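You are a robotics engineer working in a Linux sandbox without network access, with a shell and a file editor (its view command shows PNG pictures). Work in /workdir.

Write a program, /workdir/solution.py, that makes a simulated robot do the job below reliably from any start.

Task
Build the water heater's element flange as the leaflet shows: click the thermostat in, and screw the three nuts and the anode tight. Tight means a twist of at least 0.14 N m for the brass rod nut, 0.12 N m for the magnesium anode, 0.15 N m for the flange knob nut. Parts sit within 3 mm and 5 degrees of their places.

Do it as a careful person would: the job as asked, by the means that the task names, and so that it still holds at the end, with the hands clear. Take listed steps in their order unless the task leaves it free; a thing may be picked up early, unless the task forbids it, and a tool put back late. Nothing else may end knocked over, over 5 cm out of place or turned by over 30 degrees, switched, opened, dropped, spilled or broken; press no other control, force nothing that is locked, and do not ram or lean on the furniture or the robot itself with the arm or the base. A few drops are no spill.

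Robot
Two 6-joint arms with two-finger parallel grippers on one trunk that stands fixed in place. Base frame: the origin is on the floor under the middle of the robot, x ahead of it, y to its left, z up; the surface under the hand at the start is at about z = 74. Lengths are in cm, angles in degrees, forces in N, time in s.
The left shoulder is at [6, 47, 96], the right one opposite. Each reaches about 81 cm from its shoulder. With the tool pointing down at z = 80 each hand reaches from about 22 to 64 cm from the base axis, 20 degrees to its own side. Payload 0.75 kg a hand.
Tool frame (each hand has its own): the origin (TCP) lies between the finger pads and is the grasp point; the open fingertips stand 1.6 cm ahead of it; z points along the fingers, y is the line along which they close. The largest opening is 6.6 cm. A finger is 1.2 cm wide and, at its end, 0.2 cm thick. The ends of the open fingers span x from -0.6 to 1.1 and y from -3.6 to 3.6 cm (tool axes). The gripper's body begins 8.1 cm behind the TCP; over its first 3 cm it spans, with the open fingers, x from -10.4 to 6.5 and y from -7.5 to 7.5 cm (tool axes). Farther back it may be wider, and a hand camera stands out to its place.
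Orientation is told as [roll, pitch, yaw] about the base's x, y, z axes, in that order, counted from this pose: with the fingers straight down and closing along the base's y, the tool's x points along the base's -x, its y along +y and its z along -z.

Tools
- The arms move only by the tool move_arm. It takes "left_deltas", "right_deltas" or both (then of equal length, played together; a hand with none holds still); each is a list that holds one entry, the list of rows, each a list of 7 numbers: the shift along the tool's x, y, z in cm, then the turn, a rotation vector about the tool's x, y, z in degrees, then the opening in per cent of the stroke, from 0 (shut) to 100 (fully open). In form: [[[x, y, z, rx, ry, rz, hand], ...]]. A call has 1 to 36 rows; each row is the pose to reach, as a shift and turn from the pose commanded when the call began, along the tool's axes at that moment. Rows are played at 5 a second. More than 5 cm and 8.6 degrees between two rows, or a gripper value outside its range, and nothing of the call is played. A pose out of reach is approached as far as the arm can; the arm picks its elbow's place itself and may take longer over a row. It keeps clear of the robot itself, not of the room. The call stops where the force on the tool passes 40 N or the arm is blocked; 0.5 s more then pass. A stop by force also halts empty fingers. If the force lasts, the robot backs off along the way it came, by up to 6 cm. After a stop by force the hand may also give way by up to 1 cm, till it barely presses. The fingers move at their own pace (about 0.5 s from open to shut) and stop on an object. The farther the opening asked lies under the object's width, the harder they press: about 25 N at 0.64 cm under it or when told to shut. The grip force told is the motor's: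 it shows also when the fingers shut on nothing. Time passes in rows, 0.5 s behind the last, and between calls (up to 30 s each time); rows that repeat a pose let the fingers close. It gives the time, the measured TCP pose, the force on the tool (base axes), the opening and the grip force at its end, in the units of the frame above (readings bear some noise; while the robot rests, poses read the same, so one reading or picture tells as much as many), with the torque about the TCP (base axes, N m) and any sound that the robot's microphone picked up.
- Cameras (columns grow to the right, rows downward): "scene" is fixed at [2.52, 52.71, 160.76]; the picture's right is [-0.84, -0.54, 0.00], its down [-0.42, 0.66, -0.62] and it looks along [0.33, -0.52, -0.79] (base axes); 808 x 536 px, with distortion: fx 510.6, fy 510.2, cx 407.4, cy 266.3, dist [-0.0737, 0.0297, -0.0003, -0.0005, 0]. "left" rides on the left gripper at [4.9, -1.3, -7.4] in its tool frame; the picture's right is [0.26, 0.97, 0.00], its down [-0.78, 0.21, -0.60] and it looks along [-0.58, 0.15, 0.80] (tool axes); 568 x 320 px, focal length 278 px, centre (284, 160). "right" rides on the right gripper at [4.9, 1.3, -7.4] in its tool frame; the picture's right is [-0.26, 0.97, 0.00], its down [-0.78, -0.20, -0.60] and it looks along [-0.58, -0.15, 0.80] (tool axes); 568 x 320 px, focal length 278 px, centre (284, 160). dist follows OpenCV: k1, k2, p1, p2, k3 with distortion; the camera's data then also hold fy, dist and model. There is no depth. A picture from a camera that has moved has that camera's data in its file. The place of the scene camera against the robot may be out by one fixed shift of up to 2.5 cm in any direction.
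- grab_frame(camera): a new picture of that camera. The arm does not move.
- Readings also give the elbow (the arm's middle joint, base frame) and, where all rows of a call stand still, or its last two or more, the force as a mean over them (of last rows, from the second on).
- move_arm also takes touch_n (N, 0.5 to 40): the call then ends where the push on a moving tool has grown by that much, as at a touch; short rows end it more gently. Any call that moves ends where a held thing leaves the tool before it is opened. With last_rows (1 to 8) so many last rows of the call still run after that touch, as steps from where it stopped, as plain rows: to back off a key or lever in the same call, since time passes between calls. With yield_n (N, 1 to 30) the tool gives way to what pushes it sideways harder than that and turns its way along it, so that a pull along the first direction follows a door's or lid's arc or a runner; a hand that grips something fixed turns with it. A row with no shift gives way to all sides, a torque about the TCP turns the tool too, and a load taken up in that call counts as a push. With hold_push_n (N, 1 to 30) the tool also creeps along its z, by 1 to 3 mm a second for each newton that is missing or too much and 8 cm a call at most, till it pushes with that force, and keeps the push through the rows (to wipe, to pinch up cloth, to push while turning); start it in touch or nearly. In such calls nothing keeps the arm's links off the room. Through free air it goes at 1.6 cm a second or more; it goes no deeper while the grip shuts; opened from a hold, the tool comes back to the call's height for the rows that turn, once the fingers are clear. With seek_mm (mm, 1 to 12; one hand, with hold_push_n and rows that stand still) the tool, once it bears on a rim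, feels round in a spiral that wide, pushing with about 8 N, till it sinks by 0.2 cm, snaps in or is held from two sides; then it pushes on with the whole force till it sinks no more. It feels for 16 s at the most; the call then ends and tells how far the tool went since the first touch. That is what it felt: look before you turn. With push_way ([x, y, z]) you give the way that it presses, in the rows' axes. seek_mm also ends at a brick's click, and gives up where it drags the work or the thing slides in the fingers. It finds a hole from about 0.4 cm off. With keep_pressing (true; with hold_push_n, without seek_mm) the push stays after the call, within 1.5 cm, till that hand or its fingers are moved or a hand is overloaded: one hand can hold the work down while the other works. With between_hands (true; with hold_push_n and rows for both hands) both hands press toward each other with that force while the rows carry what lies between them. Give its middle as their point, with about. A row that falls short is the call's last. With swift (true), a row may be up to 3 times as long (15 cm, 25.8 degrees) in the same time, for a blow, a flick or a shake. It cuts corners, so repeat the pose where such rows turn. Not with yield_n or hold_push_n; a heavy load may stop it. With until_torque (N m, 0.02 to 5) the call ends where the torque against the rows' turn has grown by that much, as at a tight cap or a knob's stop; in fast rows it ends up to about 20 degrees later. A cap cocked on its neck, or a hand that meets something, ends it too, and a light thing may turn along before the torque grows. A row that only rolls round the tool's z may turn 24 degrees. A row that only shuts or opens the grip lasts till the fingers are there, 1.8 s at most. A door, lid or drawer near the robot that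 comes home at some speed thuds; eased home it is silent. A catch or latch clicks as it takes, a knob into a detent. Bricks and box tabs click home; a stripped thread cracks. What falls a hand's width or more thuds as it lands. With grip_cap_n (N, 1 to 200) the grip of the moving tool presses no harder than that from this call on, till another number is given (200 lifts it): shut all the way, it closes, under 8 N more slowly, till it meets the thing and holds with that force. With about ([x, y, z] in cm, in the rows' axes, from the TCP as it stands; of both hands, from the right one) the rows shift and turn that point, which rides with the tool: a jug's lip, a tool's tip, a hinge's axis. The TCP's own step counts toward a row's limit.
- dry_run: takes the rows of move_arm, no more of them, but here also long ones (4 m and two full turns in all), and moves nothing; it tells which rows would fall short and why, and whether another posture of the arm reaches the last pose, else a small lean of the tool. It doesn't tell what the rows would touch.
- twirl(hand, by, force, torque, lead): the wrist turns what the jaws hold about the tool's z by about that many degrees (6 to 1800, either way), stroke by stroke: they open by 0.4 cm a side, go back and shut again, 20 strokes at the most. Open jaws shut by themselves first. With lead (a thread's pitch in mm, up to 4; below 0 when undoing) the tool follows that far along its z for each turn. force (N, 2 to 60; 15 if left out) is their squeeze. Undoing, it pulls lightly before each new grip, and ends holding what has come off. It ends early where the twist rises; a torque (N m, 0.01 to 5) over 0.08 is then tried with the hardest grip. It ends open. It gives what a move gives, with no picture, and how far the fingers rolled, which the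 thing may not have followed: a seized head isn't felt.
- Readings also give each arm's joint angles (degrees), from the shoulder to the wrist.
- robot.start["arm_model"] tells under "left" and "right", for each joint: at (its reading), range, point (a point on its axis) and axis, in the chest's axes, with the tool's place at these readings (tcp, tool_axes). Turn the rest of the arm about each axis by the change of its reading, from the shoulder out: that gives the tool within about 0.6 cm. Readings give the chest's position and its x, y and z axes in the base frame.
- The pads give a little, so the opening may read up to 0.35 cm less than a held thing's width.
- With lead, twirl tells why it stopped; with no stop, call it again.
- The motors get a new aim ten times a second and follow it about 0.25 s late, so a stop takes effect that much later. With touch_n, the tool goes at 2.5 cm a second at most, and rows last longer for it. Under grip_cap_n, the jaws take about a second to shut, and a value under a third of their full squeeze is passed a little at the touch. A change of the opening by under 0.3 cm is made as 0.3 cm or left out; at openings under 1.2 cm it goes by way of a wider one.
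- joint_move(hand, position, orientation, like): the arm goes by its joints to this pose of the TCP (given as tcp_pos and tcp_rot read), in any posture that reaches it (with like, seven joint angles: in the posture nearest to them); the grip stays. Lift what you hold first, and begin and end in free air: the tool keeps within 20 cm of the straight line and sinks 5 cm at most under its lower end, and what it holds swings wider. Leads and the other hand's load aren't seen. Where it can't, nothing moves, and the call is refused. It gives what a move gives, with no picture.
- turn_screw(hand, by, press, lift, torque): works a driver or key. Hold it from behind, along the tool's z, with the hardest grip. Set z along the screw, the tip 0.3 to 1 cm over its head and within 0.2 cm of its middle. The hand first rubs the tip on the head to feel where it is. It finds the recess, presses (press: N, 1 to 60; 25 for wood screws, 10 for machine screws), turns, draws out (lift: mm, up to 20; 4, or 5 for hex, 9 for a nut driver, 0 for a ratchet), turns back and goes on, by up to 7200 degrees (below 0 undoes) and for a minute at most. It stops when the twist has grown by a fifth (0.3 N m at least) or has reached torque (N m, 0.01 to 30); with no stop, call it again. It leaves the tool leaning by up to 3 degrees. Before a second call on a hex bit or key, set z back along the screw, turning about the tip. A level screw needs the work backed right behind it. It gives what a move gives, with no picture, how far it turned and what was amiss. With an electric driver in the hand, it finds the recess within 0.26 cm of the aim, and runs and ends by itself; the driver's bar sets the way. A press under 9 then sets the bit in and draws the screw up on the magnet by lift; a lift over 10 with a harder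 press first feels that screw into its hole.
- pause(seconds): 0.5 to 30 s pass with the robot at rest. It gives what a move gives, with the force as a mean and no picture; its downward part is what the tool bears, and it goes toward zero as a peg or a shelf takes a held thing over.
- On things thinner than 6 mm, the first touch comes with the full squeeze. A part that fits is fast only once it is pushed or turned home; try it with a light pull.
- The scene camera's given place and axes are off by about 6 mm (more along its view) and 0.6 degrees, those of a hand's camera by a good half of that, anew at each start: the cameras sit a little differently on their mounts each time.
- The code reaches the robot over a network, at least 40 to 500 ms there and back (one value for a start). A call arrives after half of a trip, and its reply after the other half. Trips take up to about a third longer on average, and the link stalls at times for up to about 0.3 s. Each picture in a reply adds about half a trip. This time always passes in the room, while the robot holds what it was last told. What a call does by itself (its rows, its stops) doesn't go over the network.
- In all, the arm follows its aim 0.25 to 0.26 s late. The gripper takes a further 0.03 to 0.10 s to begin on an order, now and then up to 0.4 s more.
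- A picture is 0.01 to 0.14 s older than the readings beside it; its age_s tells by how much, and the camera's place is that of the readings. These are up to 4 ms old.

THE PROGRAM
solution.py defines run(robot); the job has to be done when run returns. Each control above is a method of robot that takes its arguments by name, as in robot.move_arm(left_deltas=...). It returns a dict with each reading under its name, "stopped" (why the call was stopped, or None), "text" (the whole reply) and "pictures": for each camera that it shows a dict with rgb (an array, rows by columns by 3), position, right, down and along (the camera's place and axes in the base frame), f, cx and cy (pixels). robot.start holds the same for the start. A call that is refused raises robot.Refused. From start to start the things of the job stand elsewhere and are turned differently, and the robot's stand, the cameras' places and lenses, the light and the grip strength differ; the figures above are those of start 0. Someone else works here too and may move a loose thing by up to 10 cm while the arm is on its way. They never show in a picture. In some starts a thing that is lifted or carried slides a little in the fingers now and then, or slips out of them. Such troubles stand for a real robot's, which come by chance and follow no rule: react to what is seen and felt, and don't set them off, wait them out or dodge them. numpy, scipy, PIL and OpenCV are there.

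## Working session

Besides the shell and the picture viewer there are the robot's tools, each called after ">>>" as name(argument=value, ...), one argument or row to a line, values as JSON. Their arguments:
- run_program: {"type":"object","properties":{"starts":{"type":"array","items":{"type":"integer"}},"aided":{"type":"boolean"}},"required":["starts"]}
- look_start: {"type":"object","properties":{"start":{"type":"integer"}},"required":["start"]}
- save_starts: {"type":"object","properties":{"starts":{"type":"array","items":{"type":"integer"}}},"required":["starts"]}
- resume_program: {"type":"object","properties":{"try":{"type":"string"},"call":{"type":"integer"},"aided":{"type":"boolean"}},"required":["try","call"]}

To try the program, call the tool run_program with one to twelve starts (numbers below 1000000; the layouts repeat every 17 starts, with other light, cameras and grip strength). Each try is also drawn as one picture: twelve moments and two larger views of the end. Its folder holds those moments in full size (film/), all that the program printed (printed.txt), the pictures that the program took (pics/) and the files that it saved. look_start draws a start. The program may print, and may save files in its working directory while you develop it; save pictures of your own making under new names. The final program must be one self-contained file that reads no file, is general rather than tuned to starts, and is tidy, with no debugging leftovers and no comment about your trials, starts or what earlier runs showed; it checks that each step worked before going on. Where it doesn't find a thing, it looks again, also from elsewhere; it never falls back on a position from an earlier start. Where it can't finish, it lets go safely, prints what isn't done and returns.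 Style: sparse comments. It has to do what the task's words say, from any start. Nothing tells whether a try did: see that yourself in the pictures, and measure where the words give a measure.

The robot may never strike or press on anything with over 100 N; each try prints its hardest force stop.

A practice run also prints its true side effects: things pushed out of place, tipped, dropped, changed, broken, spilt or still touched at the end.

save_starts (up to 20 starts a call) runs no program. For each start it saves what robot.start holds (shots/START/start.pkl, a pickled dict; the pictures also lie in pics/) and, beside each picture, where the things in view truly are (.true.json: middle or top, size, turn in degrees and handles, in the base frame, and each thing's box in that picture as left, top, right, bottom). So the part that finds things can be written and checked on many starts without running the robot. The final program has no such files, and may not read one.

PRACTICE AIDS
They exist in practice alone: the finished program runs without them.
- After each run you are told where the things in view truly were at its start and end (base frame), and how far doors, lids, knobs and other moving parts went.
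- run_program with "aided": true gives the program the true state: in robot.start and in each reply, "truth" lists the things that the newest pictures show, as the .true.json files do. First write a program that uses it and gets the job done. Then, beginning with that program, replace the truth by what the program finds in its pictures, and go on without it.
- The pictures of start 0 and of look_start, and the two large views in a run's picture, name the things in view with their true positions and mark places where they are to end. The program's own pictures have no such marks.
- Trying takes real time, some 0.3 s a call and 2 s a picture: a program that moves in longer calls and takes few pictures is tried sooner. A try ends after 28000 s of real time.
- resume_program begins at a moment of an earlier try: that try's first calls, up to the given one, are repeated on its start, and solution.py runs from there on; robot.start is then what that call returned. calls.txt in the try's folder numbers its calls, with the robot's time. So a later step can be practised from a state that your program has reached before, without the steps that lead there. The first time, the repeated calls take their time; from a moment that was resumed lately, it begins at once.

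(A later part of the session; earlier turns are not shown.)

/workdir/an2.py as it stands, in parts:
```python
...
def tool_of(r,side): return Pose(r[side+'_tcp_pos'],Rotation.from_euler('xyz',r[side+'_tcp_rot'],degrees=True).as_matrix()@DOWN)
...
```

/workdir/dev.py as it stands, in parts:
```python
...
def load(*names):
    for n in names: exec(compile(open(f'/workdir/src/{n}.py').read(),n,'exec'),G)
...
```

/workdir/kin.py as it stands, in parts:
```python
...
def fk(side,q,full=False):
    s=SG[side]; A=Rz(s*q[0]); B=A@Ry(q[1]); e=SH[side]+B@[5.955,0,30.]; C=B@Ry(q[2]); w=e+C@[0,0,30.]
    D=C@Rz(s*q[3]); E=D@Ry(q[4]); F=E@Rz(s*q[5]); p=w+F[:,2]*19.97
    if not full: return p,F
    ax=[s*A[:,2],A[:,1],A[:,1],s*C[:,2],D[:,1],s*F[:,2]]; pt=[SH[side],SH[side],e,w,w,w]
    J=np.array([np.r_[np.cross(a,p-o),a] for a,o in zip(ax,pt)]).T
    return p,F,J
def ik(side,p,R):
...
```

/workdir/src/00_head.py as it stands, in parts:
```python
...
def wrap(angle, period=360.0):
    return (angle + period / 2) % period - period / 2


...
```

```bash
cd /workdir && cat kin.py && cat lib0.py && cat col0.py && cat dev.py && cat geo.py
```

```text
import numpy as np
from scipy.spatial.transform import Rotation as Rot
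R0=np.diag([-1.,1.,-1.])
def rpy(r,p,y): return Rot.from_euler('xyz',[r,p,y],degrees=True).as_matrix()@R0
def Rz(a): c,s=np.cos(np.radians(a)),np.sin(np.radians(a)); return np.array([[c,-s,0],[s,c,0],[0,0,1.]])
def Ry(a): c,s=np.cos(np.radians(a)),np.sin(np.radians(a)); return np.array([[c,0,s],[0,1.,0],[-s,0,c]])
SH={'left':np.array([6,47,96.]),'right':np.array([6,-47,96.])}
SG={'left':-1,'right':1}
def fk(side,q,full=False):
    s=SG[side]; A=Rz(s*q[0]); B=A@Ry(q[1]); e=SH[side]+B@[5.955,0,30.]; C=B@Ry(q[2]); w=e+C@[0,0,30.]
    D=C@Rz(s*q[3]); E=D@Ry(q[4]); F=E@Rz(s*q[5]); p=w+F[:,2]*19.97
    if not full: return p,F
    ax=[s*A[:,2],A[:,1],A[:,1],s*C[:,2],D[:,1],s*F[:,2]]; pt=[SH[side],SH[side],e,w,w,w]
    J=np.array([np.r_[np.cross(a,p-o),a] for a,o in zip(ax,pt)]).T
    return p,F,J
def ik(side,p,R):
    s=SG[side]; w=np.array(p)-19.97*R[:,2]-SH[side]; az=np.degrees(np.arctan2(w[1],w[0])); r=np.hypot(w[0],w[1]); d=np.linalg.norm(w)
    a=np.hypot(5.955,30); off=np.degrees(np.arctan2(5.955,30))
    bend=np.degrees(np.arccos(np.clip((d*d-a*a-900)/(2*a*30),-1,1)))
    up=np.degrees(np.arctan2(r,w[2]))-np.degrees(np.arctan2(30*np.sin(np.radians(bend)),a+30*np.cos(np.radians(bend))))
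    q1,q2=up-off,bend+off
    M=(Rz(az)@Ry(q1+q2)).T@R
    e=Rot.from_matrix(M).as_euler('ZYZ',degrees=True)
    return np.array([s*az,q1,q2,s*e[0],e[1],s*e[2]])
if __name__=='__main__':
    import pickle
    for st in (0,1,5):
      d=pickle.load(open(f'shots/{st}/start.pkl','rb'))
      for side in SH:
        q=np.array(d['arm_model'][side]['at'])[[0,1,3,4,5,6]]
        p,R=fk(side,q); print(p.round(2),d[side+'_tcp_pos'],Rot.from_matrix(R@R0).as_euler('xyz',degrees=True).round(2),d[side+'_tcp_rot'],q,ik(side,d[side+'_tcp_pos'],rpy(*d[side+'_tcp_rot'])).round(2))
import numpy as np, cv2, pickle
from scipy.spatial.transform import Rotation as Rot
R0=np.diag([-1.,1.,-1.])
def rpy(r,p,y): return Rot.from_euler('xyz',[r,p,y],degrees=True).as_matrix()@R0
class Arm:
    def __init__(s,robot,side):
        s.robot=robot; s.side=side; s.take(robot.start); s.p=s.mp.copy(); s.R=s.mR.copy(); s.g=min(100,robot.start[side+'_opening']/6.59*100)
    def take(s,r):
        s.r=r; s.mp=np.array(r[s.side+'_tcp_pos'],float); s.mR=rpy(*r[s.side+'_tcp_rot'])
    def go(s,p=None,R=None,g=None,step=3.,astep=7.,extra=0,**kw):
        p=s.p if p is None else np.array(p,float); R=s.R if R is None else R; g=s.g if g is None else g
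        d=s.R.T@(p-s.p); w=Rot.from_matrix(s.R.T@R).as_rotvec(degrees=True)
        n=int(max(1,np.ceil(np.linalg.norm(d)/step),np.ceil(np.linalg.norm(w)/astep)))
        if n+extra>36:
            s.go(s.p+(p-s.p)/2,s.R@Rot.from_rotvec(w/2,degrees=True).as_matrix(),g,step,astep,**kw)
            return s.go(p,R,g,step,astep,extra,**kw)
        rows=[[*map(float,d*min(1,i/n)),*map(float,w*min(1,i/n)),float(g)] for i in range(1,n+1+extra)]
        r=s.robot.move_arm(**{s.side+'_deltas':[rows]},**kw); s.p=p; s.R=R; s.g=g; s.take(r)
        return r
    def show(s,tag=''):
        r=s.r; k=s.side
        print(tag,'t',r['t'],'cmd',s.p.round(2),'meas',s.mp,r[k+'_tcp_rot'],'F',r[k+'_ft_force'],'M',r[k+'_moment'],'op',r[k+'_opening'],r[k+'_grasp_force'],r['stopped'],list(r.get('pictures',{})))
def snap(robot,cam,name):
    r=robot.grab_frame(camera=cam); pickle.dump(r,open(name+'.pkl','wb'))
    cv2.imwrite(name+'.png',r['pictures'][cam]['rgb'][:,:,::-1]); return r
SH={'left':np.array([6,47,96.]),'right':np.array([6,-47,96.])}
CAMP={'left':np.array([4.9,-1.3,-7.4]),'right':np.array([4.9,1.3,-7.4])}
def wdist(side,p,R): return np.linalg.norm(np.array(p)-19.97*R[:,2]-SH[side])
def tilt(az,al,roll=0):
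    return rpy(0,-al,az)@Rot.from_euler('z',roll,degrees=True).as_matrix()
def view(side,target,az,al,dist,ray=(-0.70,0.12,0.70)):
    R=tilt(az,al); ray=np.array(ray)*[1,1 if side=='left' else -1,1]; ray/=np.linalg.norm(ray)
    p=np.array(target)-R@(ray*dist+CAMP[side]); 
    return p,R
def hand_balls(side,w):
    h=w/2; B=[]
    for z in np.arange(1.45,-5.8,-0.6):
        hw=0.6+(1.6-z)*0.32; th=min(2.3,0.25+(1.6-z)*0.42); r=th/2
        for x in np.linspace(-1,1,max(2,int(np.ceil(2*hw/max(r,0.5)))))*max(hw-r*0.7,0.1):
            for s in(1,-1): B.append([x,s*(h+r),z,r])
    for s in(1,-1):
        for x in(-1.2,0,1.2): B.append([x,s*(h+1.3),-7,1.4])
    for y in np.linspace(-6.6,6.6,11):
        for x in(-1.2,1.2): B.append([x,y,-9.3,1.5])
    for z in(-12,-14,-16,-18,-20,-22): B.append([-0.3,0,z,3.2])
    for x,z in((-5,-12.5),(-7.2,-11),(-8.8,-11.8),(-7.8,-13)):
        for y in(-1,1): B.append([x,y,z,1.8])
    s=-1 if side=='left' else 1
    B+=[[5.8,1.5*s,-8.6,1.4],[3.6,1.2*s,-9,0.8]]
    return np.array(B)
def clear(side,p,R,obst,w=6.6):
    B=hand_balls(side,w); P=B[:,:3]@R.T+p; r=B[:,3]
    d=(P[:,2]-r-74.9).min()
    for x,y,rad,top in obst:
        a=np.hypot(P[:,0]-x,P[:,1]-y)-rad; b=P[:,2]-top
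        d=min(d,(np.where((a>0)&(b>0),np.hypot(a,b),np.maximum(a,b))-r).min())
    return d
def obstacles(truth):
    o=[]
    for t in truth:
        x,y,z=t['centre']; n=t['name']; top=t['foot_top_z'][1]
        if 'carrier' in n: o+=[(x,y+1.5,0.6,top),(x,y,10.5,76.2),(x,y+7,1,80.6),(x,y-7,1,80.6),(x,y+1.5,2.4,78.6)]
        elif 'sheathed' in n: o+=[(x,y,4.6,top),(x,y,8.2,76.5)]
        elif 'leaflet' in n or 'board' in n: pass
        else: o.append((x,y,t['size'][0]/2+0.5,top))
    return o
import pickle,glob,time,sys,json
def load(*names):
    for n in names: exec(compile(open(f'/workdir/src/{n}.py').read(),n,'exec'),G)
def overlay(edges,scale=2,flip=True,crop=None,label=''):
    import cv2,numpy as np
    v=edges.view; im=cv2.resize(v.rgb[:,:,::-1],None,fx=scale,fy=scale,interpolation=cv2.INTER_CUBIC)
    for i,u in enumerate(edges.pixels):
        ok=hasattr(edges,'offset') and abs(edges.offset[i])<1.1 and edges.strength[i]>0.3
        q=(u+0.5)*scale-0.5
        cv2.circle(im,(int(q[0]*16),int(q[1]*16)),int(0.9*16),(0,255,0) if ok else (255,0,255),-1,cv2.LINE_AA,4)
    if crop is not None: im=im[crop[1]*scale:crop[3]*scale,crop[0]*scale:crop[2]*scale]
    if flip: im=im[::-1,::-1]
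    im=np.ascontiguousarray(im); cv2.putText(im,label,(4,16),0,0.55,(0,255,255),1)
    return im
def sheet(ims,cols,name='/workdir/tmp/a.png'):
    import cv2,numpy as np
    h=max(i.shape[0] for i in ims); w=max(i.shape[1] for i in ims)
    ims=[cv2.copyMakeBorder(i,0,h-i.shape[0],0,w-i.shape[1],0) for i in ims]
    while len(ims)%cols: ims.append(ims[0]*0)
    cv2.imwrite(name,np.vstack([np.hstack(ims[i:i+cols]) for i in range(0,len(ims),cols)]))
# joint refinement of solid dimensions; spec rows: dict(x,y,z0,z1,r,tone,rims,sides,phase,hole,fix='')
def build(spec): return [Solid(s['x'],s['y'],s['z0'],s['z1'],s['r'],s.get('tone','any'),s.get('rims','top bottom side'),s.get('sides',0),s.get('phase',0),s.get('hole',False)) for s in spec]
def S(x,y,z0,z1,r,tone='any',rims='top bottom side',**k): return dict(x=x,y=y,z0=z0,z1=z1,r=r,tone=tone,rims=rims,**k)
def geo_step(cases,spec,reach):
    # cases: list of (view, things, screens, target thing)
    n=6*len(spec); H=np.zeros((n,n)); g=np.zeros(n); cnt=np.zeros(len(spec)); tot=np.zeros(len(spec))
    for v,things,screens,tg in cases:
        e=Edges(v,things,screens).match(reach); nodes=list(dict.fromkeys(k for o in [v.node]+things for k in o.chain))
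        if not len(e.pixels): continue
        J=e.jacobian(nodes); G=np.zeros((len(J),n))
        grad=np.stack([((v.project(e.points+0.002*a)-e.pixels)*e.normal).sum(1)/0.002 for a in np.eye(3)],1)@tg.pose.R
        out=e.outward@tg.pose.R; out[:,2]=0; out=unit(out)
        for i in np.where(e.thing==things.index(tg))[0]:
            j=e.solid[i]; G[i,6*j:6*j+2]=grad[i,:2]
            if e.rim[i]==1: G[i,6*j+2]=grad[i,2]
            if e.rim[i]==0: G[i,6*j+3]=grad[i,2]
            if np.isscalar(spec[j]['r']): G[i,6*j+4]=grad[i]@out[i]
            else: G[i,6*j+4:6*j+6]=grad[i,:2]*np.sign(out[i,:2].round(3))
            tot[j]+=1; cnt[j]+=e.strength[i]*(abs(e.offset[i])<1.1)
        w=e.strength/(1+(e.offset/(0.35*reach))**2)**2
        P=np.zeros((J.shape[1],)*2)
        for k,nd in enumerate(nodes): P[6*k:6*k+6,6*k:6*k+6]=nd.info
        A=J.T@(J*w[:,None])+P; B=J.T@(G*w[:,None]); b=J.T@(w*e.offset)-P@np.concatenate([k.strain() for k in nodes])
        H+=G.T@(G*w[:,None])-B.T@np.linalg.solve(A,B); g+=G.T@(w*e.offset)-B.T@np.linalg.solve(A,b)
    lam=np.full(n,30.)
    for j,s in enumerate(spec):
        for k,nm in enumerate(['x','y','z0','z1','r']):
            if nm in s.get('fix','').split():
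                lam[6*j+k]=1e9
                if nm=='r': lam[6*j+5]=1e9
    d=np.linalg.solve(H+np.diag(lam),g).reshape(-1,6)
    for s,k in zip(spec,d):
        s['x']+=k[0]; s['y']+=k[1]; s['z0']+=k[2]; s['z1']+=k[3]; s['r']=s['r']+k[4] if np.isscalar(s['r']) else tuple(np.array(s['r'])+k[4:])
    sol=build(spec)
    for c in cases: c[3].solids=sol; c[3].screens=[s.planes for s in sol if not s.hole]
    return cnt/np.maximum(tot,1),tot
def show_spec(spec,sup):
    for s,a,b in zip(spec,*sup): print(np.round([s['x'],s['y'],s['z0'],s['z1']],3),np.round(s['r'],3),s['tone'],s['rims'],'sup %.2f n %d'%(a,b))
```

```bash
cd /workdir && cat exp1.py an2.py an4.py an5.py an6.py; cat shots/0/pics/000_scene.true.json | head -80; ls runs/004_start6 runs/003_start6 runs/006_start0
```

```text
def run(robot):
    L=Arm(robot,'left'); Rr=Arm(robot,'right'); log=[]
    T=robot.grab_frame(camera='scene')['truth']; O=obstacles(T)
    C=np.array([t for t in T if 'carrier' in t['name']][0]['centre'])*[1,1,0]
    rng=np.random.default_rng(int(C[0]))
    Rr.go([30,-30,106]); L.go([30,30,106])
    def safe(A,p,R):
        w=Rot.from_matrix(A.R.T@R).as_rotvec()
        for s in np.linspace(0,1,12):
            pp=A.p+(p-A.p)*s; RR=A.R@Rot.from_rotvec(w*s).as_matrix()
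            if clear(A.side,pp,RR,O)<2.5 or not 27<wdist(A.side,pp,RR)<58.5: return False
        return True
    for A in (L,Rr):
        sg=-1 if A is L else 1; n=0; tries=0
        while n<22 and tries<20000:
            tries+=1
            p,R=view(A.side,C+[0,0,79]+rng.normal(size=3)*1.5,sg*rng.uniform(-10,100),rng.uniform(0,55),rng.uniform(15,34),ray=(-0.68,0.12,0.72))
            if p[0]<24 or not safe(A,p,R): continue
            A.go(p,R); n+=1
            for j in range(3 if n%5==0 else 1):
                if j:
                    d=np.array([1.5,1.5,1.5])*(1 if j==1 else -1)
                    A.go(p+d*[1,1,1],R@Rot.from_rotvec(d*3,degrees=True).as_matrix()) if safe(A,p+d*0.5,R) else None
                    A.go(p,R)
                r=robot.grab_frame(camera=A.side)
                log.append(dict(side=A.side,cmd=(p,R),read={k:v for k,v in A.r.items() if k not in('truth','text')},pic=r['pictures'][A.side],C=C,j=j))
        A.go([A.p[0],A.p[1],102]); A.go([30,-sg*30,106],tilt(0,0))
    pickle.dump(log,open('log.pkl','wb'))
import dev; from dev import *; dev.G=globals(); load('00_head','20_fit')
np.set_printoptions(precision=2,suppress=True,linewidth=200)
DOWN=np.diag([-1.,1,-1])
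def tool_of(r,side): return Pose(r[side+'_tcp_pos'],Rotation.from_euler('xyz',r[side+'_tcp_rot'],degrees=True).as_matrix()@DOWN)
def finger_planes(w,margin=0.2):
    out=[]
    for s in(1,-1):
        P=[(sx*x,s*(w/2+y),z) for z,x,t in((1.6,0.6,0.25),(-2.7,2.0,2.0),(-5.4,3.0,2.3),(-6.2,2.9,2.3)) for sx in(1,-1) for y in(0,t)]
        out.append(ConvexHull(P).equations-[0,0,0,margin])
    return out
def carrier():
    return [Solid(0,0,74.9,75.9,(6,9),'dark'),Solid(0,1.5,75.9,78.2,2.3,'light','top bottom side face'),Solid(0,1.5,78.2,92.75,0.3,'any','top side'),
      Solid(0,7,75.9,78.4,0.7,'any','side',6),Solid(0,-7,75.9,78.4,0.7,'any','side',6),Solid(0,7,78.4,80.3,0.3,'any','top side'),Solid(0,-7,78.4,80.3,0.3,'any','top side'),
      Solid(-2.6,-1.9,75.9,76.4,(1.35,1.65),'light','top face')]
def setup(e,solids):
    side=e['side']; tool=tool_of(e['read'],side); cam=Node(camera_pose(e['pic']),[1,1,1,5,5,5])
    hand=Node(cam.pose.inv@tool,None,cam,screens=finger_planes(e['read'][side+'_opening']))
    return View(e['pic'],cam),hand,Node(Pose(e['C']),None,solids=solids)
if __name__=='__main__':
    log=pickle.load(open('runs/007_start0/log.pkl','rb')); ims=[]
    for i in (0,2,3,12,33,40):
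        v,hand,car=setup(log[i],carrier()); t=time.time()
        sc=swing_camera(v,[car],[hand],40,(-4,0,4)); e=refine([v],[car],[hand],(10,8,6,4,3,2))[0]
        print(i,sc,v.node.strain(),e.support(car),time.time()-t); ims.append(overlay(e,1.5 and 2,crop=(100,0,468,270),label=str(i)))
    sheet(ims,2)
from an2 import *
import kin
from scipy.optimize import least_squares
np.set_printoptions(precision=2,suppress=True,linewidth=220)
D=pickle.load(open('tmp/calib.pkl','rb'))
for d in D:
    s=d['side']; d['tool']=tool_of(d['read'],s); d['q']=kin.ik(s,d['tool'].p,d['tool'].R); d['mount']=d['tool'].inv@Pose(*d['given']); d['T']=Pose(*d['true'])
    d['qc']=kin.ik(s,*d['cmd'])
for st in (0,1,4):
  for s in SIDES:
    E=[d for d in D if d['st']==st and d['side']==s]
    print(st,s,E[0]['mount'].p,E[0]['mount'].R.T.ravel().round(4))
    if st==0 and s=='left':
      for d in E:
        tt=d['T']@d['mount'].inv; e=d['tool'].step_to(tt)
        print(d['j'],d['q'],'err',e,'dq',kin.ik(s,tt.p,tt.R)-d['q'],'sd',np.sqrt(np.diag(d['cov']))[[0,2,3]])
    def model(x,d):
        p,R=kin.fk(s,d['q']+x[:6]); p0,R0=kin.fk(s,d['q'])
        return Pose(p,R)@d['mount']@Pose(x[6:9],turn(x[9:12]))
    def res(x): return np.r_[np.concatenate([model(x,d).step_to(d['T'])/[.1,.1,.1,.3,.3,.3] for d in E]),x[6:9]/0.3,x[9:12]/0.4]
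    r=least_squares(res,np.zeros(12),loss='soft_l1'); e=np.array([model(r.x,d).step_to(d['T']) for d in E])
    print('   offsets',r.x,'rms',e.std(0))
from an2 import *
import kin
from scipy.optimize import least_squares
np.set_printoptions(precision=2,suppress=True,linewidth=220)
D=pickle.load(open('tmp/calib.pkl','rb'))
def grav(s,q):
    # torque of gravity on the joints, N m
    sg=kin.SG[s]; A=kin.Rz(sg*q[0]); B=A@kin.Ry(q[1]); o=kin.SH[s]; e=o+B@[5.955,0,30.]; C=B@kin.Ry(q[2]); w=e+C@[0,0,30.]
    Dm=C@kin.Rz(sg*q[3]); E=Dm@kin.Ry(q[4]); F=E@kin.Rz(sg*q[5])
    ms=[(1,0.79,o+B@[1.2,0,20.6]),(2,0.32,e+C@[0,0,10.5]),(3,0.41,e+C@[0,0,25.1]),(4,0.115,w+E@[0,0,4.7]),(5,0.2,w+F@[0,0,9.5]),(5,0.42,w+F@[-3,0,9.5]),(5,0.17,w+F@[0,0,14])]
    ax=[sg*A[:,2],A[:,1],A[:,1],sg*C[:,2],Dm[:,1],sg*F[:,2]]; pt=[o,o,e,w,w,w]
    return np.array([sum(np.cross(p-pt[j],[0,0,-9.81*m/100])@ax[j] for k,m,p in ms if k>=j) for j in range(6)])
for d in D:
    s=d['side']; d['tool']=tool_of(d['read'],s); d['q']=kin.ik(s,d['tool'].p,d['tool'].R); d['mount']=d['tool'].inv@Pose(*d['given']); d['T']=Pose(*d['true']); d['g']=grav(s,d['q'])
    d['W']=np.linalg.cholesky(np.linalg.inv(d['cov']+np.diag([.01,.01,.01,.03,.03,.03])**2)).T
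print(np.array([d['g'] for d in D]).mean(0),np.array([d['g'] for d in D]).std(0))
for st in (0,1,4):
  for s in SIDES:
    E=[d for d in D if d['st']==st and d['side']==s]
    for name in ('base','flex','flex+play','flex+play+f'):
      def model(x,d):
        dq=x[:6].copy()
        if 'flex' in name: dq+=x[12:18]*d['g']
        if 'play' in name: dq+=x[18:24]*np.tanh(d['g']/0.03)*[0,0,0,1,0,1]
        p,R=kin.fk(s,d['q']+dq); P=Pose(p,R)@d['mount']@Pose(x[6:9],turn(x[9:12]))
        if '+f' in name: 
            C=np.array([{0:43.5,1:48.5,4:53.5}[st],-2.5 if st==4 else 2.5,77]); P=P.shifted(P.R[:,2]*x[24]/100*((C-P.p)@P.R[:,2]))
        return P
      def res(x): return np.r_[np.concatenate([d['W']@model(x,d).step_to(d['T']) for d in E]),x[6:9]/0.4,x[9:12]/0.4,x[12:24]/1.0,x[24]/1]
      r=least_squares(res,np.zeros(25),loss='soft_l1'); e=np.array([model(r.x,d).step_to(d['T']) for d in E])
      print(st,s,name.ljust(12),'%.0f'%r.cost,'dq',r.x[:6],'m',r.x[6:12],'fl',r.x[13:18],'pl',r.x[[21,23]],'f %.2f'%r.x[24],'rms',e.std(0))
exec(open('an5.py').read().split('print(np.array')[0])
for st in (0,1,4):
  for s in SIDES:
    E=[d for d in D if d['st']==st and d['side']==s]; qm=np.mean([d['q'] for d in E],0)
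    for name in ('gain','link','gain+link+flex'):
      def model(x,d):
        dq=x[:6].copy()
        if 'gain' in name: dq+=x[12:18]*(d['q']-qm)/100
        if 'flex' in name: dq+=x[18:24]*d['g']*0.1
        p,R=kin.fk(s,d['q']+dq); P=Pose(p,R)@d['mount']@Pose(x[6:9],turn(x[9:12]))
        if 'link' in name: P=P.turned(x[27:30]*0.3,kin.SH[s]).shifted(x[24:27]*0.3)
        return P
      def res(x): return np.r_[np.concatenate([d['W']@model(x,d).step_to(d['T']) for d in E]),x[6:9]/0.4,x[9:12]/0.4,x[12:]/1.0]
      r=least_squares(res,np.zeros(30),loss='soft_l1'); e=np.array([model(r.x,d).step_to(d['T']) for d in E])
      print(st,s,name.ljust(14),'%.0f'%r.cost,'dq',r.x[:6],'gain',r.x[12:18],'fl',r.x[19:23],'base',r.x[24:]*.3,'rms',e.std(0))
    if st==4 and s=='left':
      for d,k in zip(E,e): print(d['j'],d['q'],k,'%.2f'%d['sup'][1])
{"time_s": 0.0, "things": [{"name": "ceramic element block", "centre": [56.4, 29.4, 76.2], "size": [4.6, 4.6, 2.6], "yaw": 129.0, "tilt": 0, "foot_top_z": [74.9, 77.5], "box": [224, 322, 252, 350]}, {"name": "ceramic element block", "centre": [23.7, 3.9, 76.2], "size": [4.6, 4.6, 2.6], "yaw": -37.0, "tilt": 0, "foot_top_z": [74.9, 77.5], "box": [447, 308, 466, 333]}, {"name": "ceramic element block", "centre": [28.7, 36.1, 76.2], "size": [4.6, 4.6, 2.6], "yaw": -136.0, "tilt": 0, "foot_top_z": [74.9, 77.5], "box": [316, 429, 346, 461]}, {"name": "ceramic element block", "centre": [53.0, 20.3, 76.2], "size": [4.6, 4.6, 2.6], "yaw": 147.0, "tilt": 0, "foot_top_z": [74.9, 77.5], "box": [270, 298, 296, 323]}, {"name": "ceramic element block", "centre": [46.0, 40.2, 76.2], "size": [4.6, 4.6, 2.6], "yaw": 49.0, "tilt": 0, "foot_top_z": [74.9, 77.5], "box": [223, 394, 253, 425]}, {"name": "sheathed flange", "centre": [45.5, -19.0, 82.7], "size":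 [16.3, 16.3, 15.6], "yaw": -90.0, "tilt": 0, "foot_top_z": [74.9, 90.4], "box": [401, 155, 455, 236]}, {"name": "flange gasket", "centre": [32.8, -39.6, 75.5], "size": [11.2, 11.2, 1.2], "yaw": -108.0, "tilt": 0, "foot_top_z": [74.9, 76.1], "box": [485, 161, 532, 196]}, {"name": "stem thermostat", "centre": [34.5, 36.5, 81.1], "size": [2.6, 2.0, 12.5], "yaw": -90.0, "tilt": 0, "foot_top_z": [74.9, 87.4], "box": [289, 401, 313, 440]}, {"name": "brass rod nut", "centre": [45.9, 28.6, 75.6], "size": [2.5, 2.5, 1.4], "yaw": 14.0, "tilt": 0, "foot_top_z": [74.9, 76.3], "box": [276, 354, 290, 368]}, {"name": "flange knob nut", "centre": [24.8, -14.8, 76.1], "size": [2.6, 2.6, 2.4], "yaw": 125.0, "tilt": 0, "foot_top_z": [74.9, 77.3], "box": [486, 249, 498, 263]}, {"name": "flange knob nut", "centre": [32.5, -25.7, 76.1], "size": [2.6, 2.6, 2.4], "yaw": -97.0, "tilt": 0, "foot_top_z": [74.9, 77.3], "box": [478, 204, 490, 218]}, {"name": "magnesium anode", "centre": [50.5, -33.5, 84.2], "size": [2.1, 2.1, 18.5], "yaw": -90.0, "tilt": 0, "foot_top_z": [74.9, 93.4], "box": [430, 102, 443, 156]}, {"name": "element carrier", "centre": [43.5, 2.5, 83.8], "size": [18.0, 12.0, 17.9], "yaw": -90.0, "tilt": 0, "foot_top_z": [74.9, 92.7], "box": [325, 249, 421, 307]}, {"name": "heater flange work board", "centre": [40.5, 2.5, 76.7], "size": [90.0, 36.0, 5.4], "yaw": -90.0, "tilt": 0, "foot_top_z": [74.0, 79.4], "box": [161, 139, 550, 530]}]}runs/003_start6:
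calls.txt
film
film.png
leaf0.pkl
leaf0.png
leaf1.pkl
leaf1.png
leaf2.pkl
leaf2.png
leaf3.pkl
leaf3.png
leaf4.pkl
leaf4.png
leaf5.pkl
leaf5.png
leaf6.pkl
leaf6.png
leaf7.pkl
leaf7.png
leaf8.pkl
leaf8.png
leaf9.pkl
leaf9.png
pics
printed.txt
solution.py

runs/004_start6:
an0.pkl
an0.png
blk0.pkl
blk0.png
blk1.pkl
blk1.png
calls.txt
car0.pkl
car0.png
car1.pkl
car1.png
car2.pkl
car2.png
car3.pkl
car3.png
car4.pkl
car4.png
car5.pkl
car5.png
film
film.png
fl0.pkl
fl0.png
fl1.pkl
fl1.png
fl2.pkl
fl2.png
fl3.pkl
fl3.png
ga0.pkl
ga0.png
kn0.pkl
kn0.png
kn1.pkl
kn1.png
nut0.pkl
nut0.png
nut1.pkl
nut1.png
pics
printed.txt
solution.py
th0.pkl
th0.png
th1.pkl
th1.png
th2.pkl
th2.png

runs/006_start0:
calls.txt
f0.pkl
f0.png
f100.pkl
f100.png
f25.pkl
f25.png
f50.pkl
f50.png
f75.pkl
f75.png
film
film.png
g0.pkl
g0.png
g1.pkl
g1.png
g2.pkl
g2.png
g3.pkl
g3.png
g4.pkl
g4.png
g5.pkl
g5.png
g6.pkl
g6.png
g7.pkl
g7.png
gl0.pkl
gl1.pkl
gl2.pkl
gl3.pkl
gl4.pkl
gl5.pkl
gl6.pkl
gl7.pkl
pics
printed.txt
solution.py
```

View /workdir/start0/pics/000_scene.png

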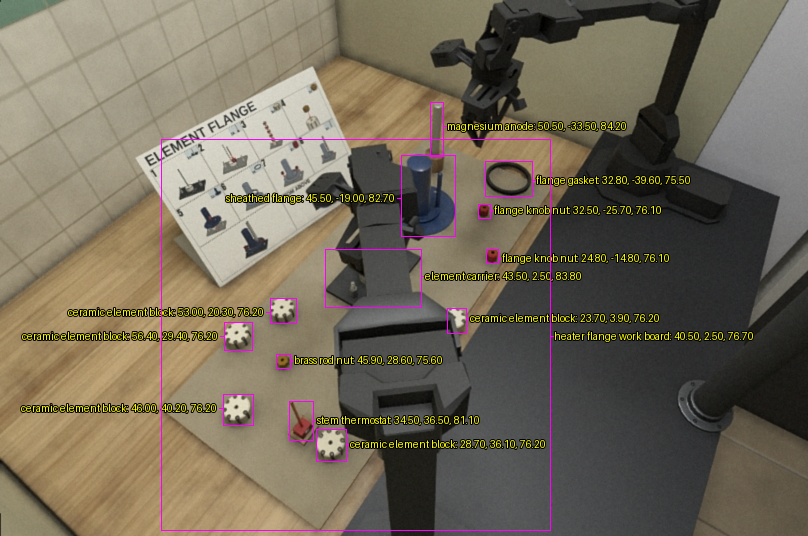

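```bash
cd /workdir && cat mont.py; python mont.py tmp/a.png 3 1 1 runs/003_start6/leaf*.png; python mont.py tmp/b.png 3 1 1 runs/004_start6/{an0,blk0,blk1,fl0,fl1,fl2,fl3,ga0,kn0,kn1,nut0,nut1,th0,th1,th2}.png
```

```text
import sys,cv2,numpy as np
# mont.py out cols scale flip files...
out,cols,sc,flip=sys.argv[1],int(sys.argv[2]),float(sys.argv[3]),int(sys.argv[4])
ims=[]
for f in sys.argv[5:]:
    im=cv2.imread(f)
    if flip: im=im[::-1,::-1]
    im=cv2.resize(im,None,fx=sc,fy=sc,interpolation=cv2.INTER_CUBIC if sc>1 else cv2.INTER_AREA)
    cv2.putText(im,f.split('/')[-1][:-4],(4,14),0,0.5,(0,255,0),1); ims.append(im)
h=max(i.shape[0] for i in ims); w=max(i.shape[1] for i in ims)
ims=[cv2.copyMakeBorder(i,0,h-i.shape[0],0,w-i.shape[1],0) for i in ims]
while len(ims)%cols: ims.append(ims[0]*0)
cv2.imwrite(out,np.vstack([np.hstack(ims[i:i+cols]) for i in range(0,len(ims),cols)]))
```

View /workdir/tmp/a.png

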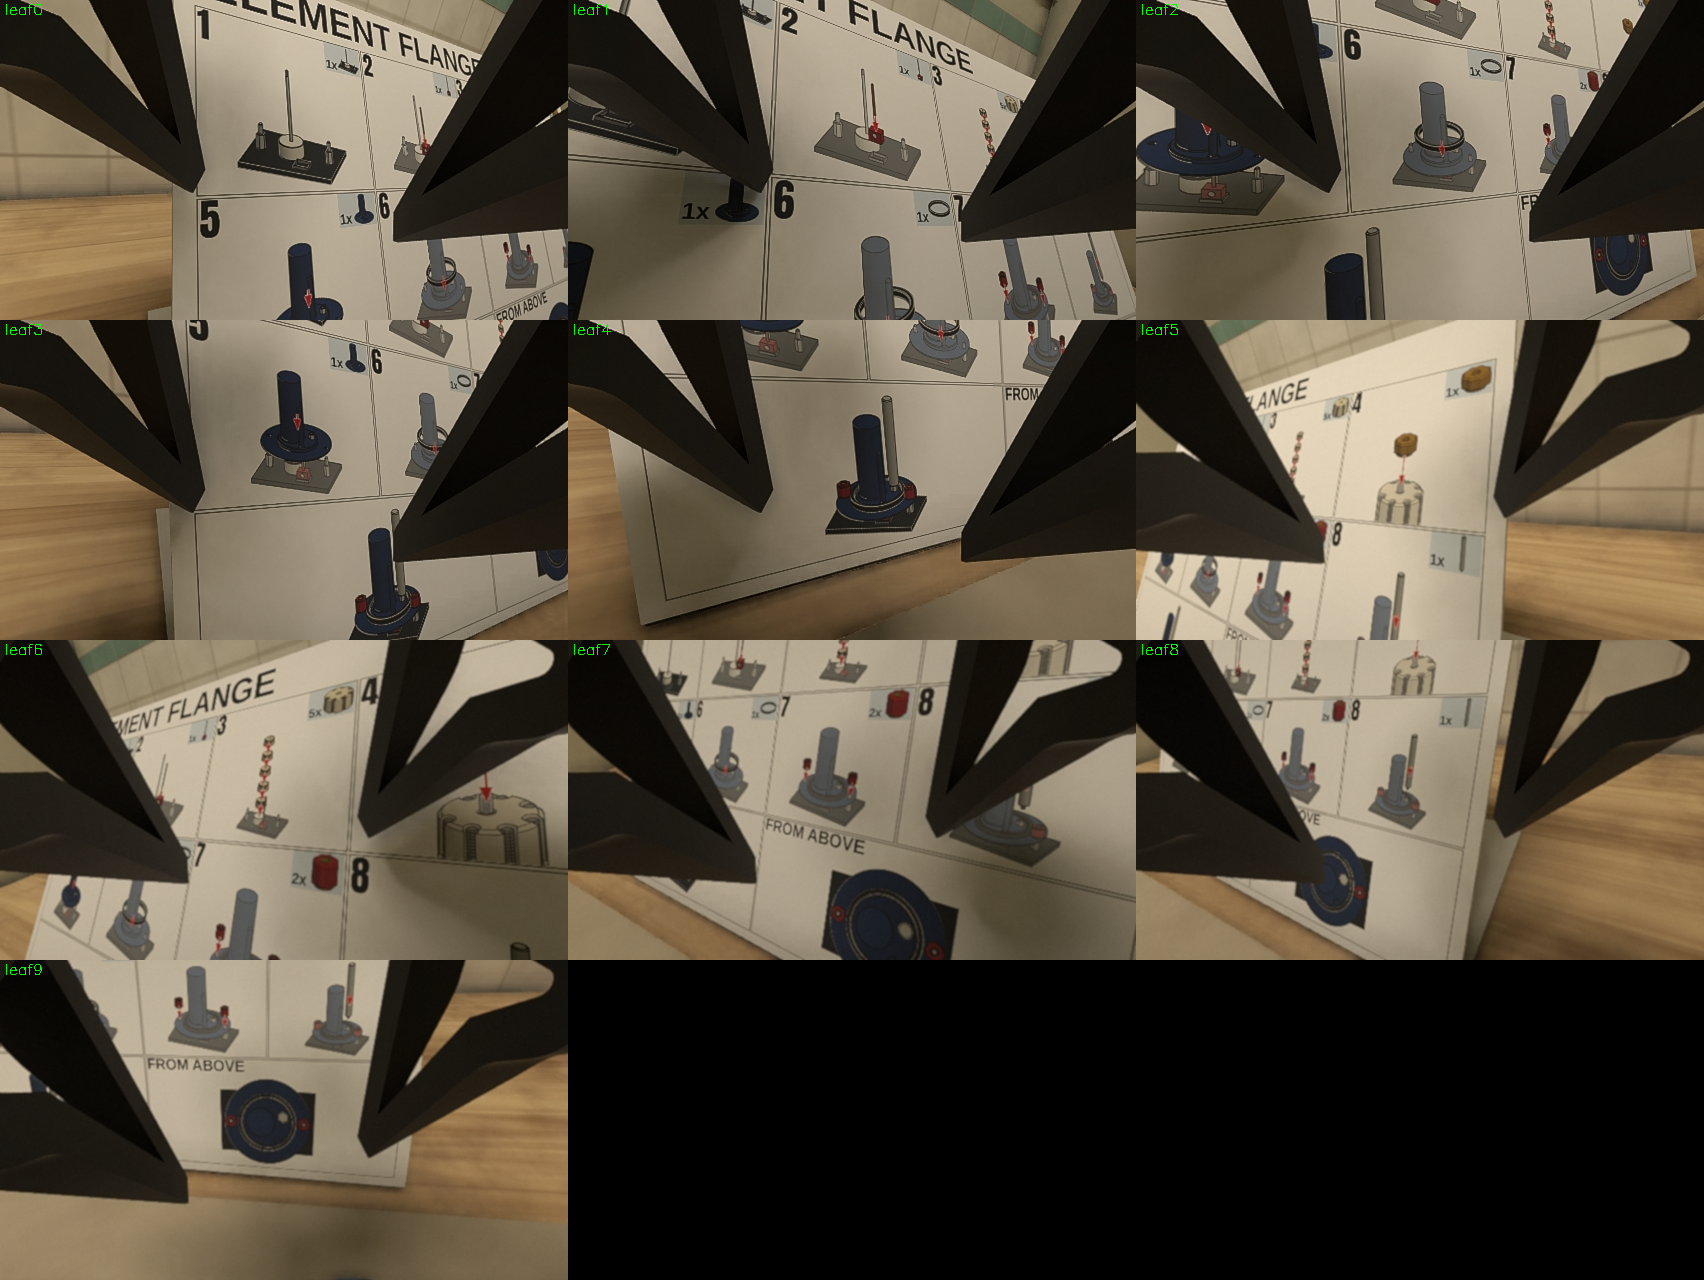

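View /workdir/tmp/b.png

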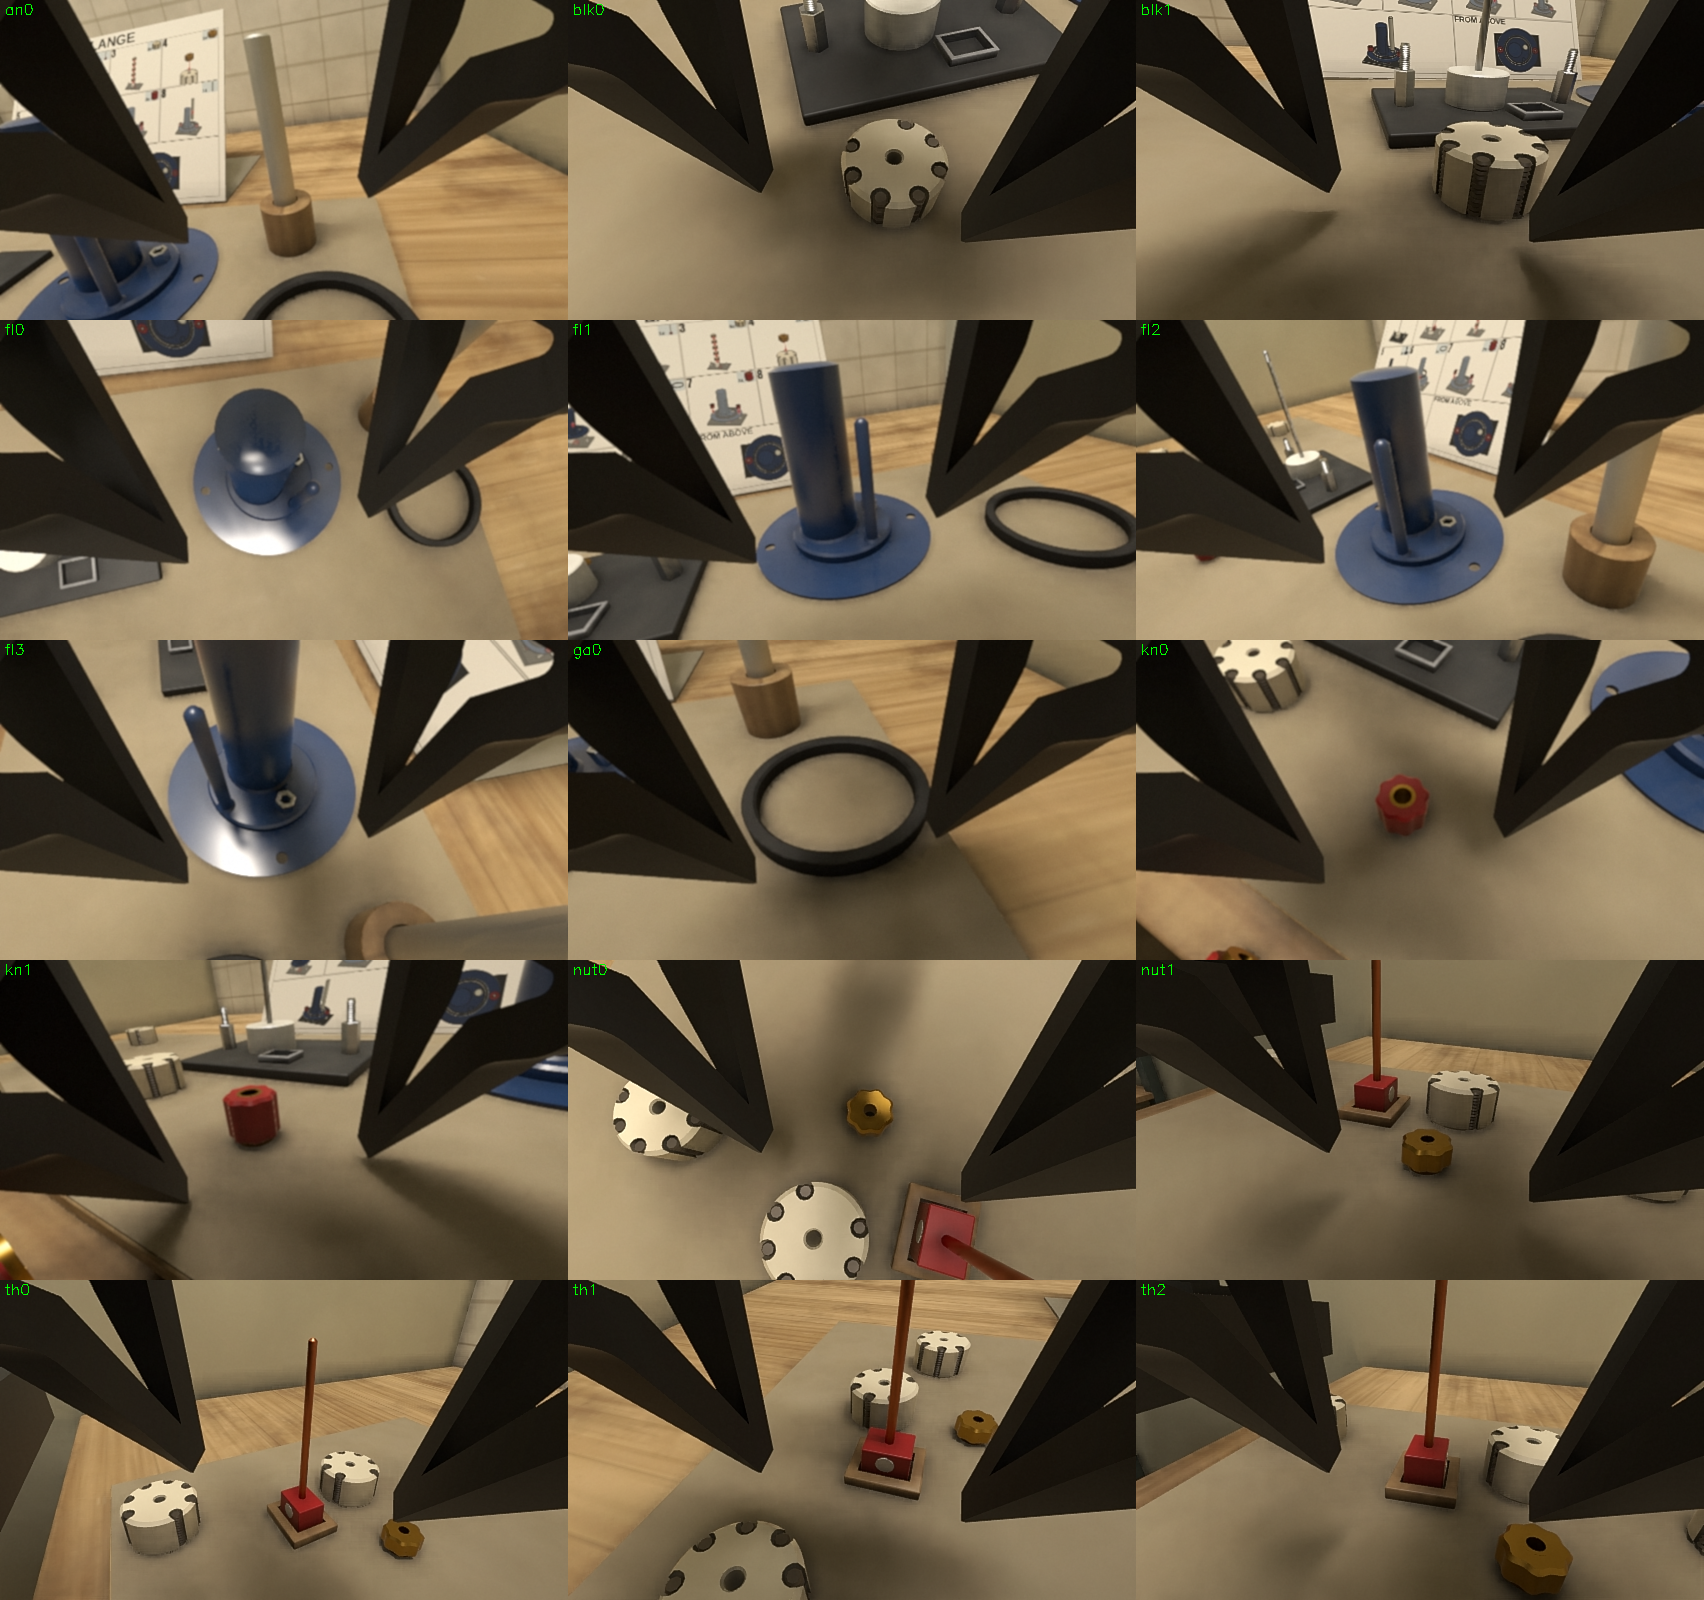

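```bash
cd /workdir && cat > an7.py <<'E'
from an2 import *
import kin
for st in (0,1,4):
  log=pickle.load(open(f'runs/007_start{st}/log.pkl','rb'))
  for s in SIDES:
    E=[];T=[]
    for d in log:
      if d['side']!=s: continue
      t=tool_of(d['read'],s); q=kin.ik(s,t.p,t.R); qc=kin.ik(s,*d['cmd'])
      if q[4]<15: continue
      J=kin.fk(s,q,True)[2]; W=np.r_[np.array(d['read'][s+'_ft_force'])/100,d['read'][s+'_moment']]
      E.append(wrap(q-qc)); T.append(J.T@W)
    E=np.array(E);T=np.array(T)
    print(st,s,len(E))
    fit=[np.polyfit(E[:,j],T[:,j],1) for j in range(6)]
    print('  kp',np.array([f[0] for f in fit]),'c',np.array([f[1] for f in fit]),'corr',np.array([np.corrcoef(E[:,j],T[:,j])[0,1] for j in range(6)]))
    print('  e lo',np.percentile(E,10,axis=0),'hi',np.percentile(E,90,axis=0))
p=log[0]['pic']; print({k:v for k,v in p.items() if k!='rgb'}); print(log[0]['read'])
E
python an7.py; python mont.py tmp/a.png 2 1.5 0 shots/0/pics/000_left.png shots/0/pics/000_right.png runs/006_start0/f50.png runs/006_start0/f25.png
```

```text
0 left 29
  kp [ 0.34  0.12  1.94 -0.05 -0.75 -0.02] c [ 0.05  0.19  0.1  -0.02  0.2  -0.01] corr [ 0.21  0.14  0.86 -0.14 -0.43 -0.29]
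  e lo [-0.31 -0.72 -0.71 -0.57 -0.48 -0.51] hi [0.28 0.86 0.85 0.6  0.64 0.66]
0 right 29
  kp [ 0.38 -0.15  1.97  0.06 -1.41 -0.02] c [-0.09  0.44  0.3   0.05  0.51  0.  ] corr [ 0.13 -0.27  0.78  0.16 -0.46 -0.29]
  e lo [-0.19 -0.57 -0.88 -0.54 -0.46 -0.41] hi [0.18 1.68 1.06 0.11 0.54 0.37]
1 left 28
  kp [ 0.05  0.02  2.37  0.12 -1.44 -0.02] c [-0.07  0.43  0.44  0.05  0.33  0.01] corr [ 0.02  0.03  0.82  0.26 -0.45 -0.24]
  e lo [-0.2  -0.36 -0.63 -1.03 -0.38 -0.3 ] hi [ 0.19  1.28  0.67 -0.14  0.35  0.72]
1 right 29
  kp [ 0.48 -0.09  2.1   0.07 -1.94 -0.03] c [-0.09  0.3  -0.12 -0.02  0.12 -0.01] corr [ 0.15 -0.15  0.81  0.2  -0.69 -0.34]
  e lo [-0.19 -0.8  -0.65 -0.27 -0.72 -0.45] hi [0.18 1.23 1.14 0.6  0.55 0.45]
4 left 24
  kp [-0.    0.02 -0.    0.   -0.    0.  ] c [-0.1   0.62  0.08 -0.01  0.    0.  ] corr [-0.04  0.36 -0.01  0.13 -0.    0.36]
  e lo [-12.3  -30.36  -0.6   -0.52 -48.45 -43.8 ] hi [ 0.15  1.27 60.25 28.84  0.65  0.59]
4 right 29
  kp [ 0.04 -0.32  1.99 -0.13 -1.33 -0.  ] c [-0.07  0.61  0.98  0.01  0.54  0.  ] corr [ 0.02 -0.43  0.72 -0.3  -0.47 -0.04]
  e lo [-0.31 -0.33 -1.07 -0.45 -0.41 -0.51] hi [0.19 1.46 0.55 0.33 0.8  0.3 ]
{'position': array([48.03, 15.7 , 91.5 ]), 'right': array([ 0.86,  0.5 , -0.07]), 'down': array([ 0.36, -0.5 ,  0.79]), 'along': array([ 0.36, -0.71, -0.61]), 'f': 277.5, 'cx': 284.0, 'cy': 160.0, 'age_s': 0.049}
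{'stopped': None, 't': 8.0, 'left_tcp_pos': [51.16, 9.65, 85.74], 'left_tcp_rot': [-0.1, -16.1, -74.3], 'left_ft_force': [-7.0, 4.9, 0.1], 'left_moment': [-0.04, -0.17, 0.03], 'left_opening': 6.6, 'left_grasp_force': 0.1, 'left_joint angles': [36.3, 44.6, 0.0, 61.3, 11.2, 61.8, -42.3], 'left_elbow': [26.39, 31.98, 113.19], 'right_tcp_pos': [29.92, -29.69, 105.98], 'right_tcp_rot': [-0.6, 0.8, 0.1], 'right_ft_force': [2.1, 2.4, 1.6], 'right_moment': [-0.08, 0.08, 0.02], 'right_opening': 6.6, 'right_grasp_force': 0.0, 'right_joint angles': [35.9, -11.4, 0.0, 102.6, 0.0, 89.9, 35.8], 'right_elbow': [5.9, -47.11, 126.6], "left joints allow a turn about the tool's z of": [130.0, -210.0], 'chest position': [-0.01, 0.0, 96.0], 'chest axes': [[1.0, 0.0, 0.0], [0.0, 1.0, 0.0], [0.0, 0.0, 1.0]], 'pictures': {}}
```

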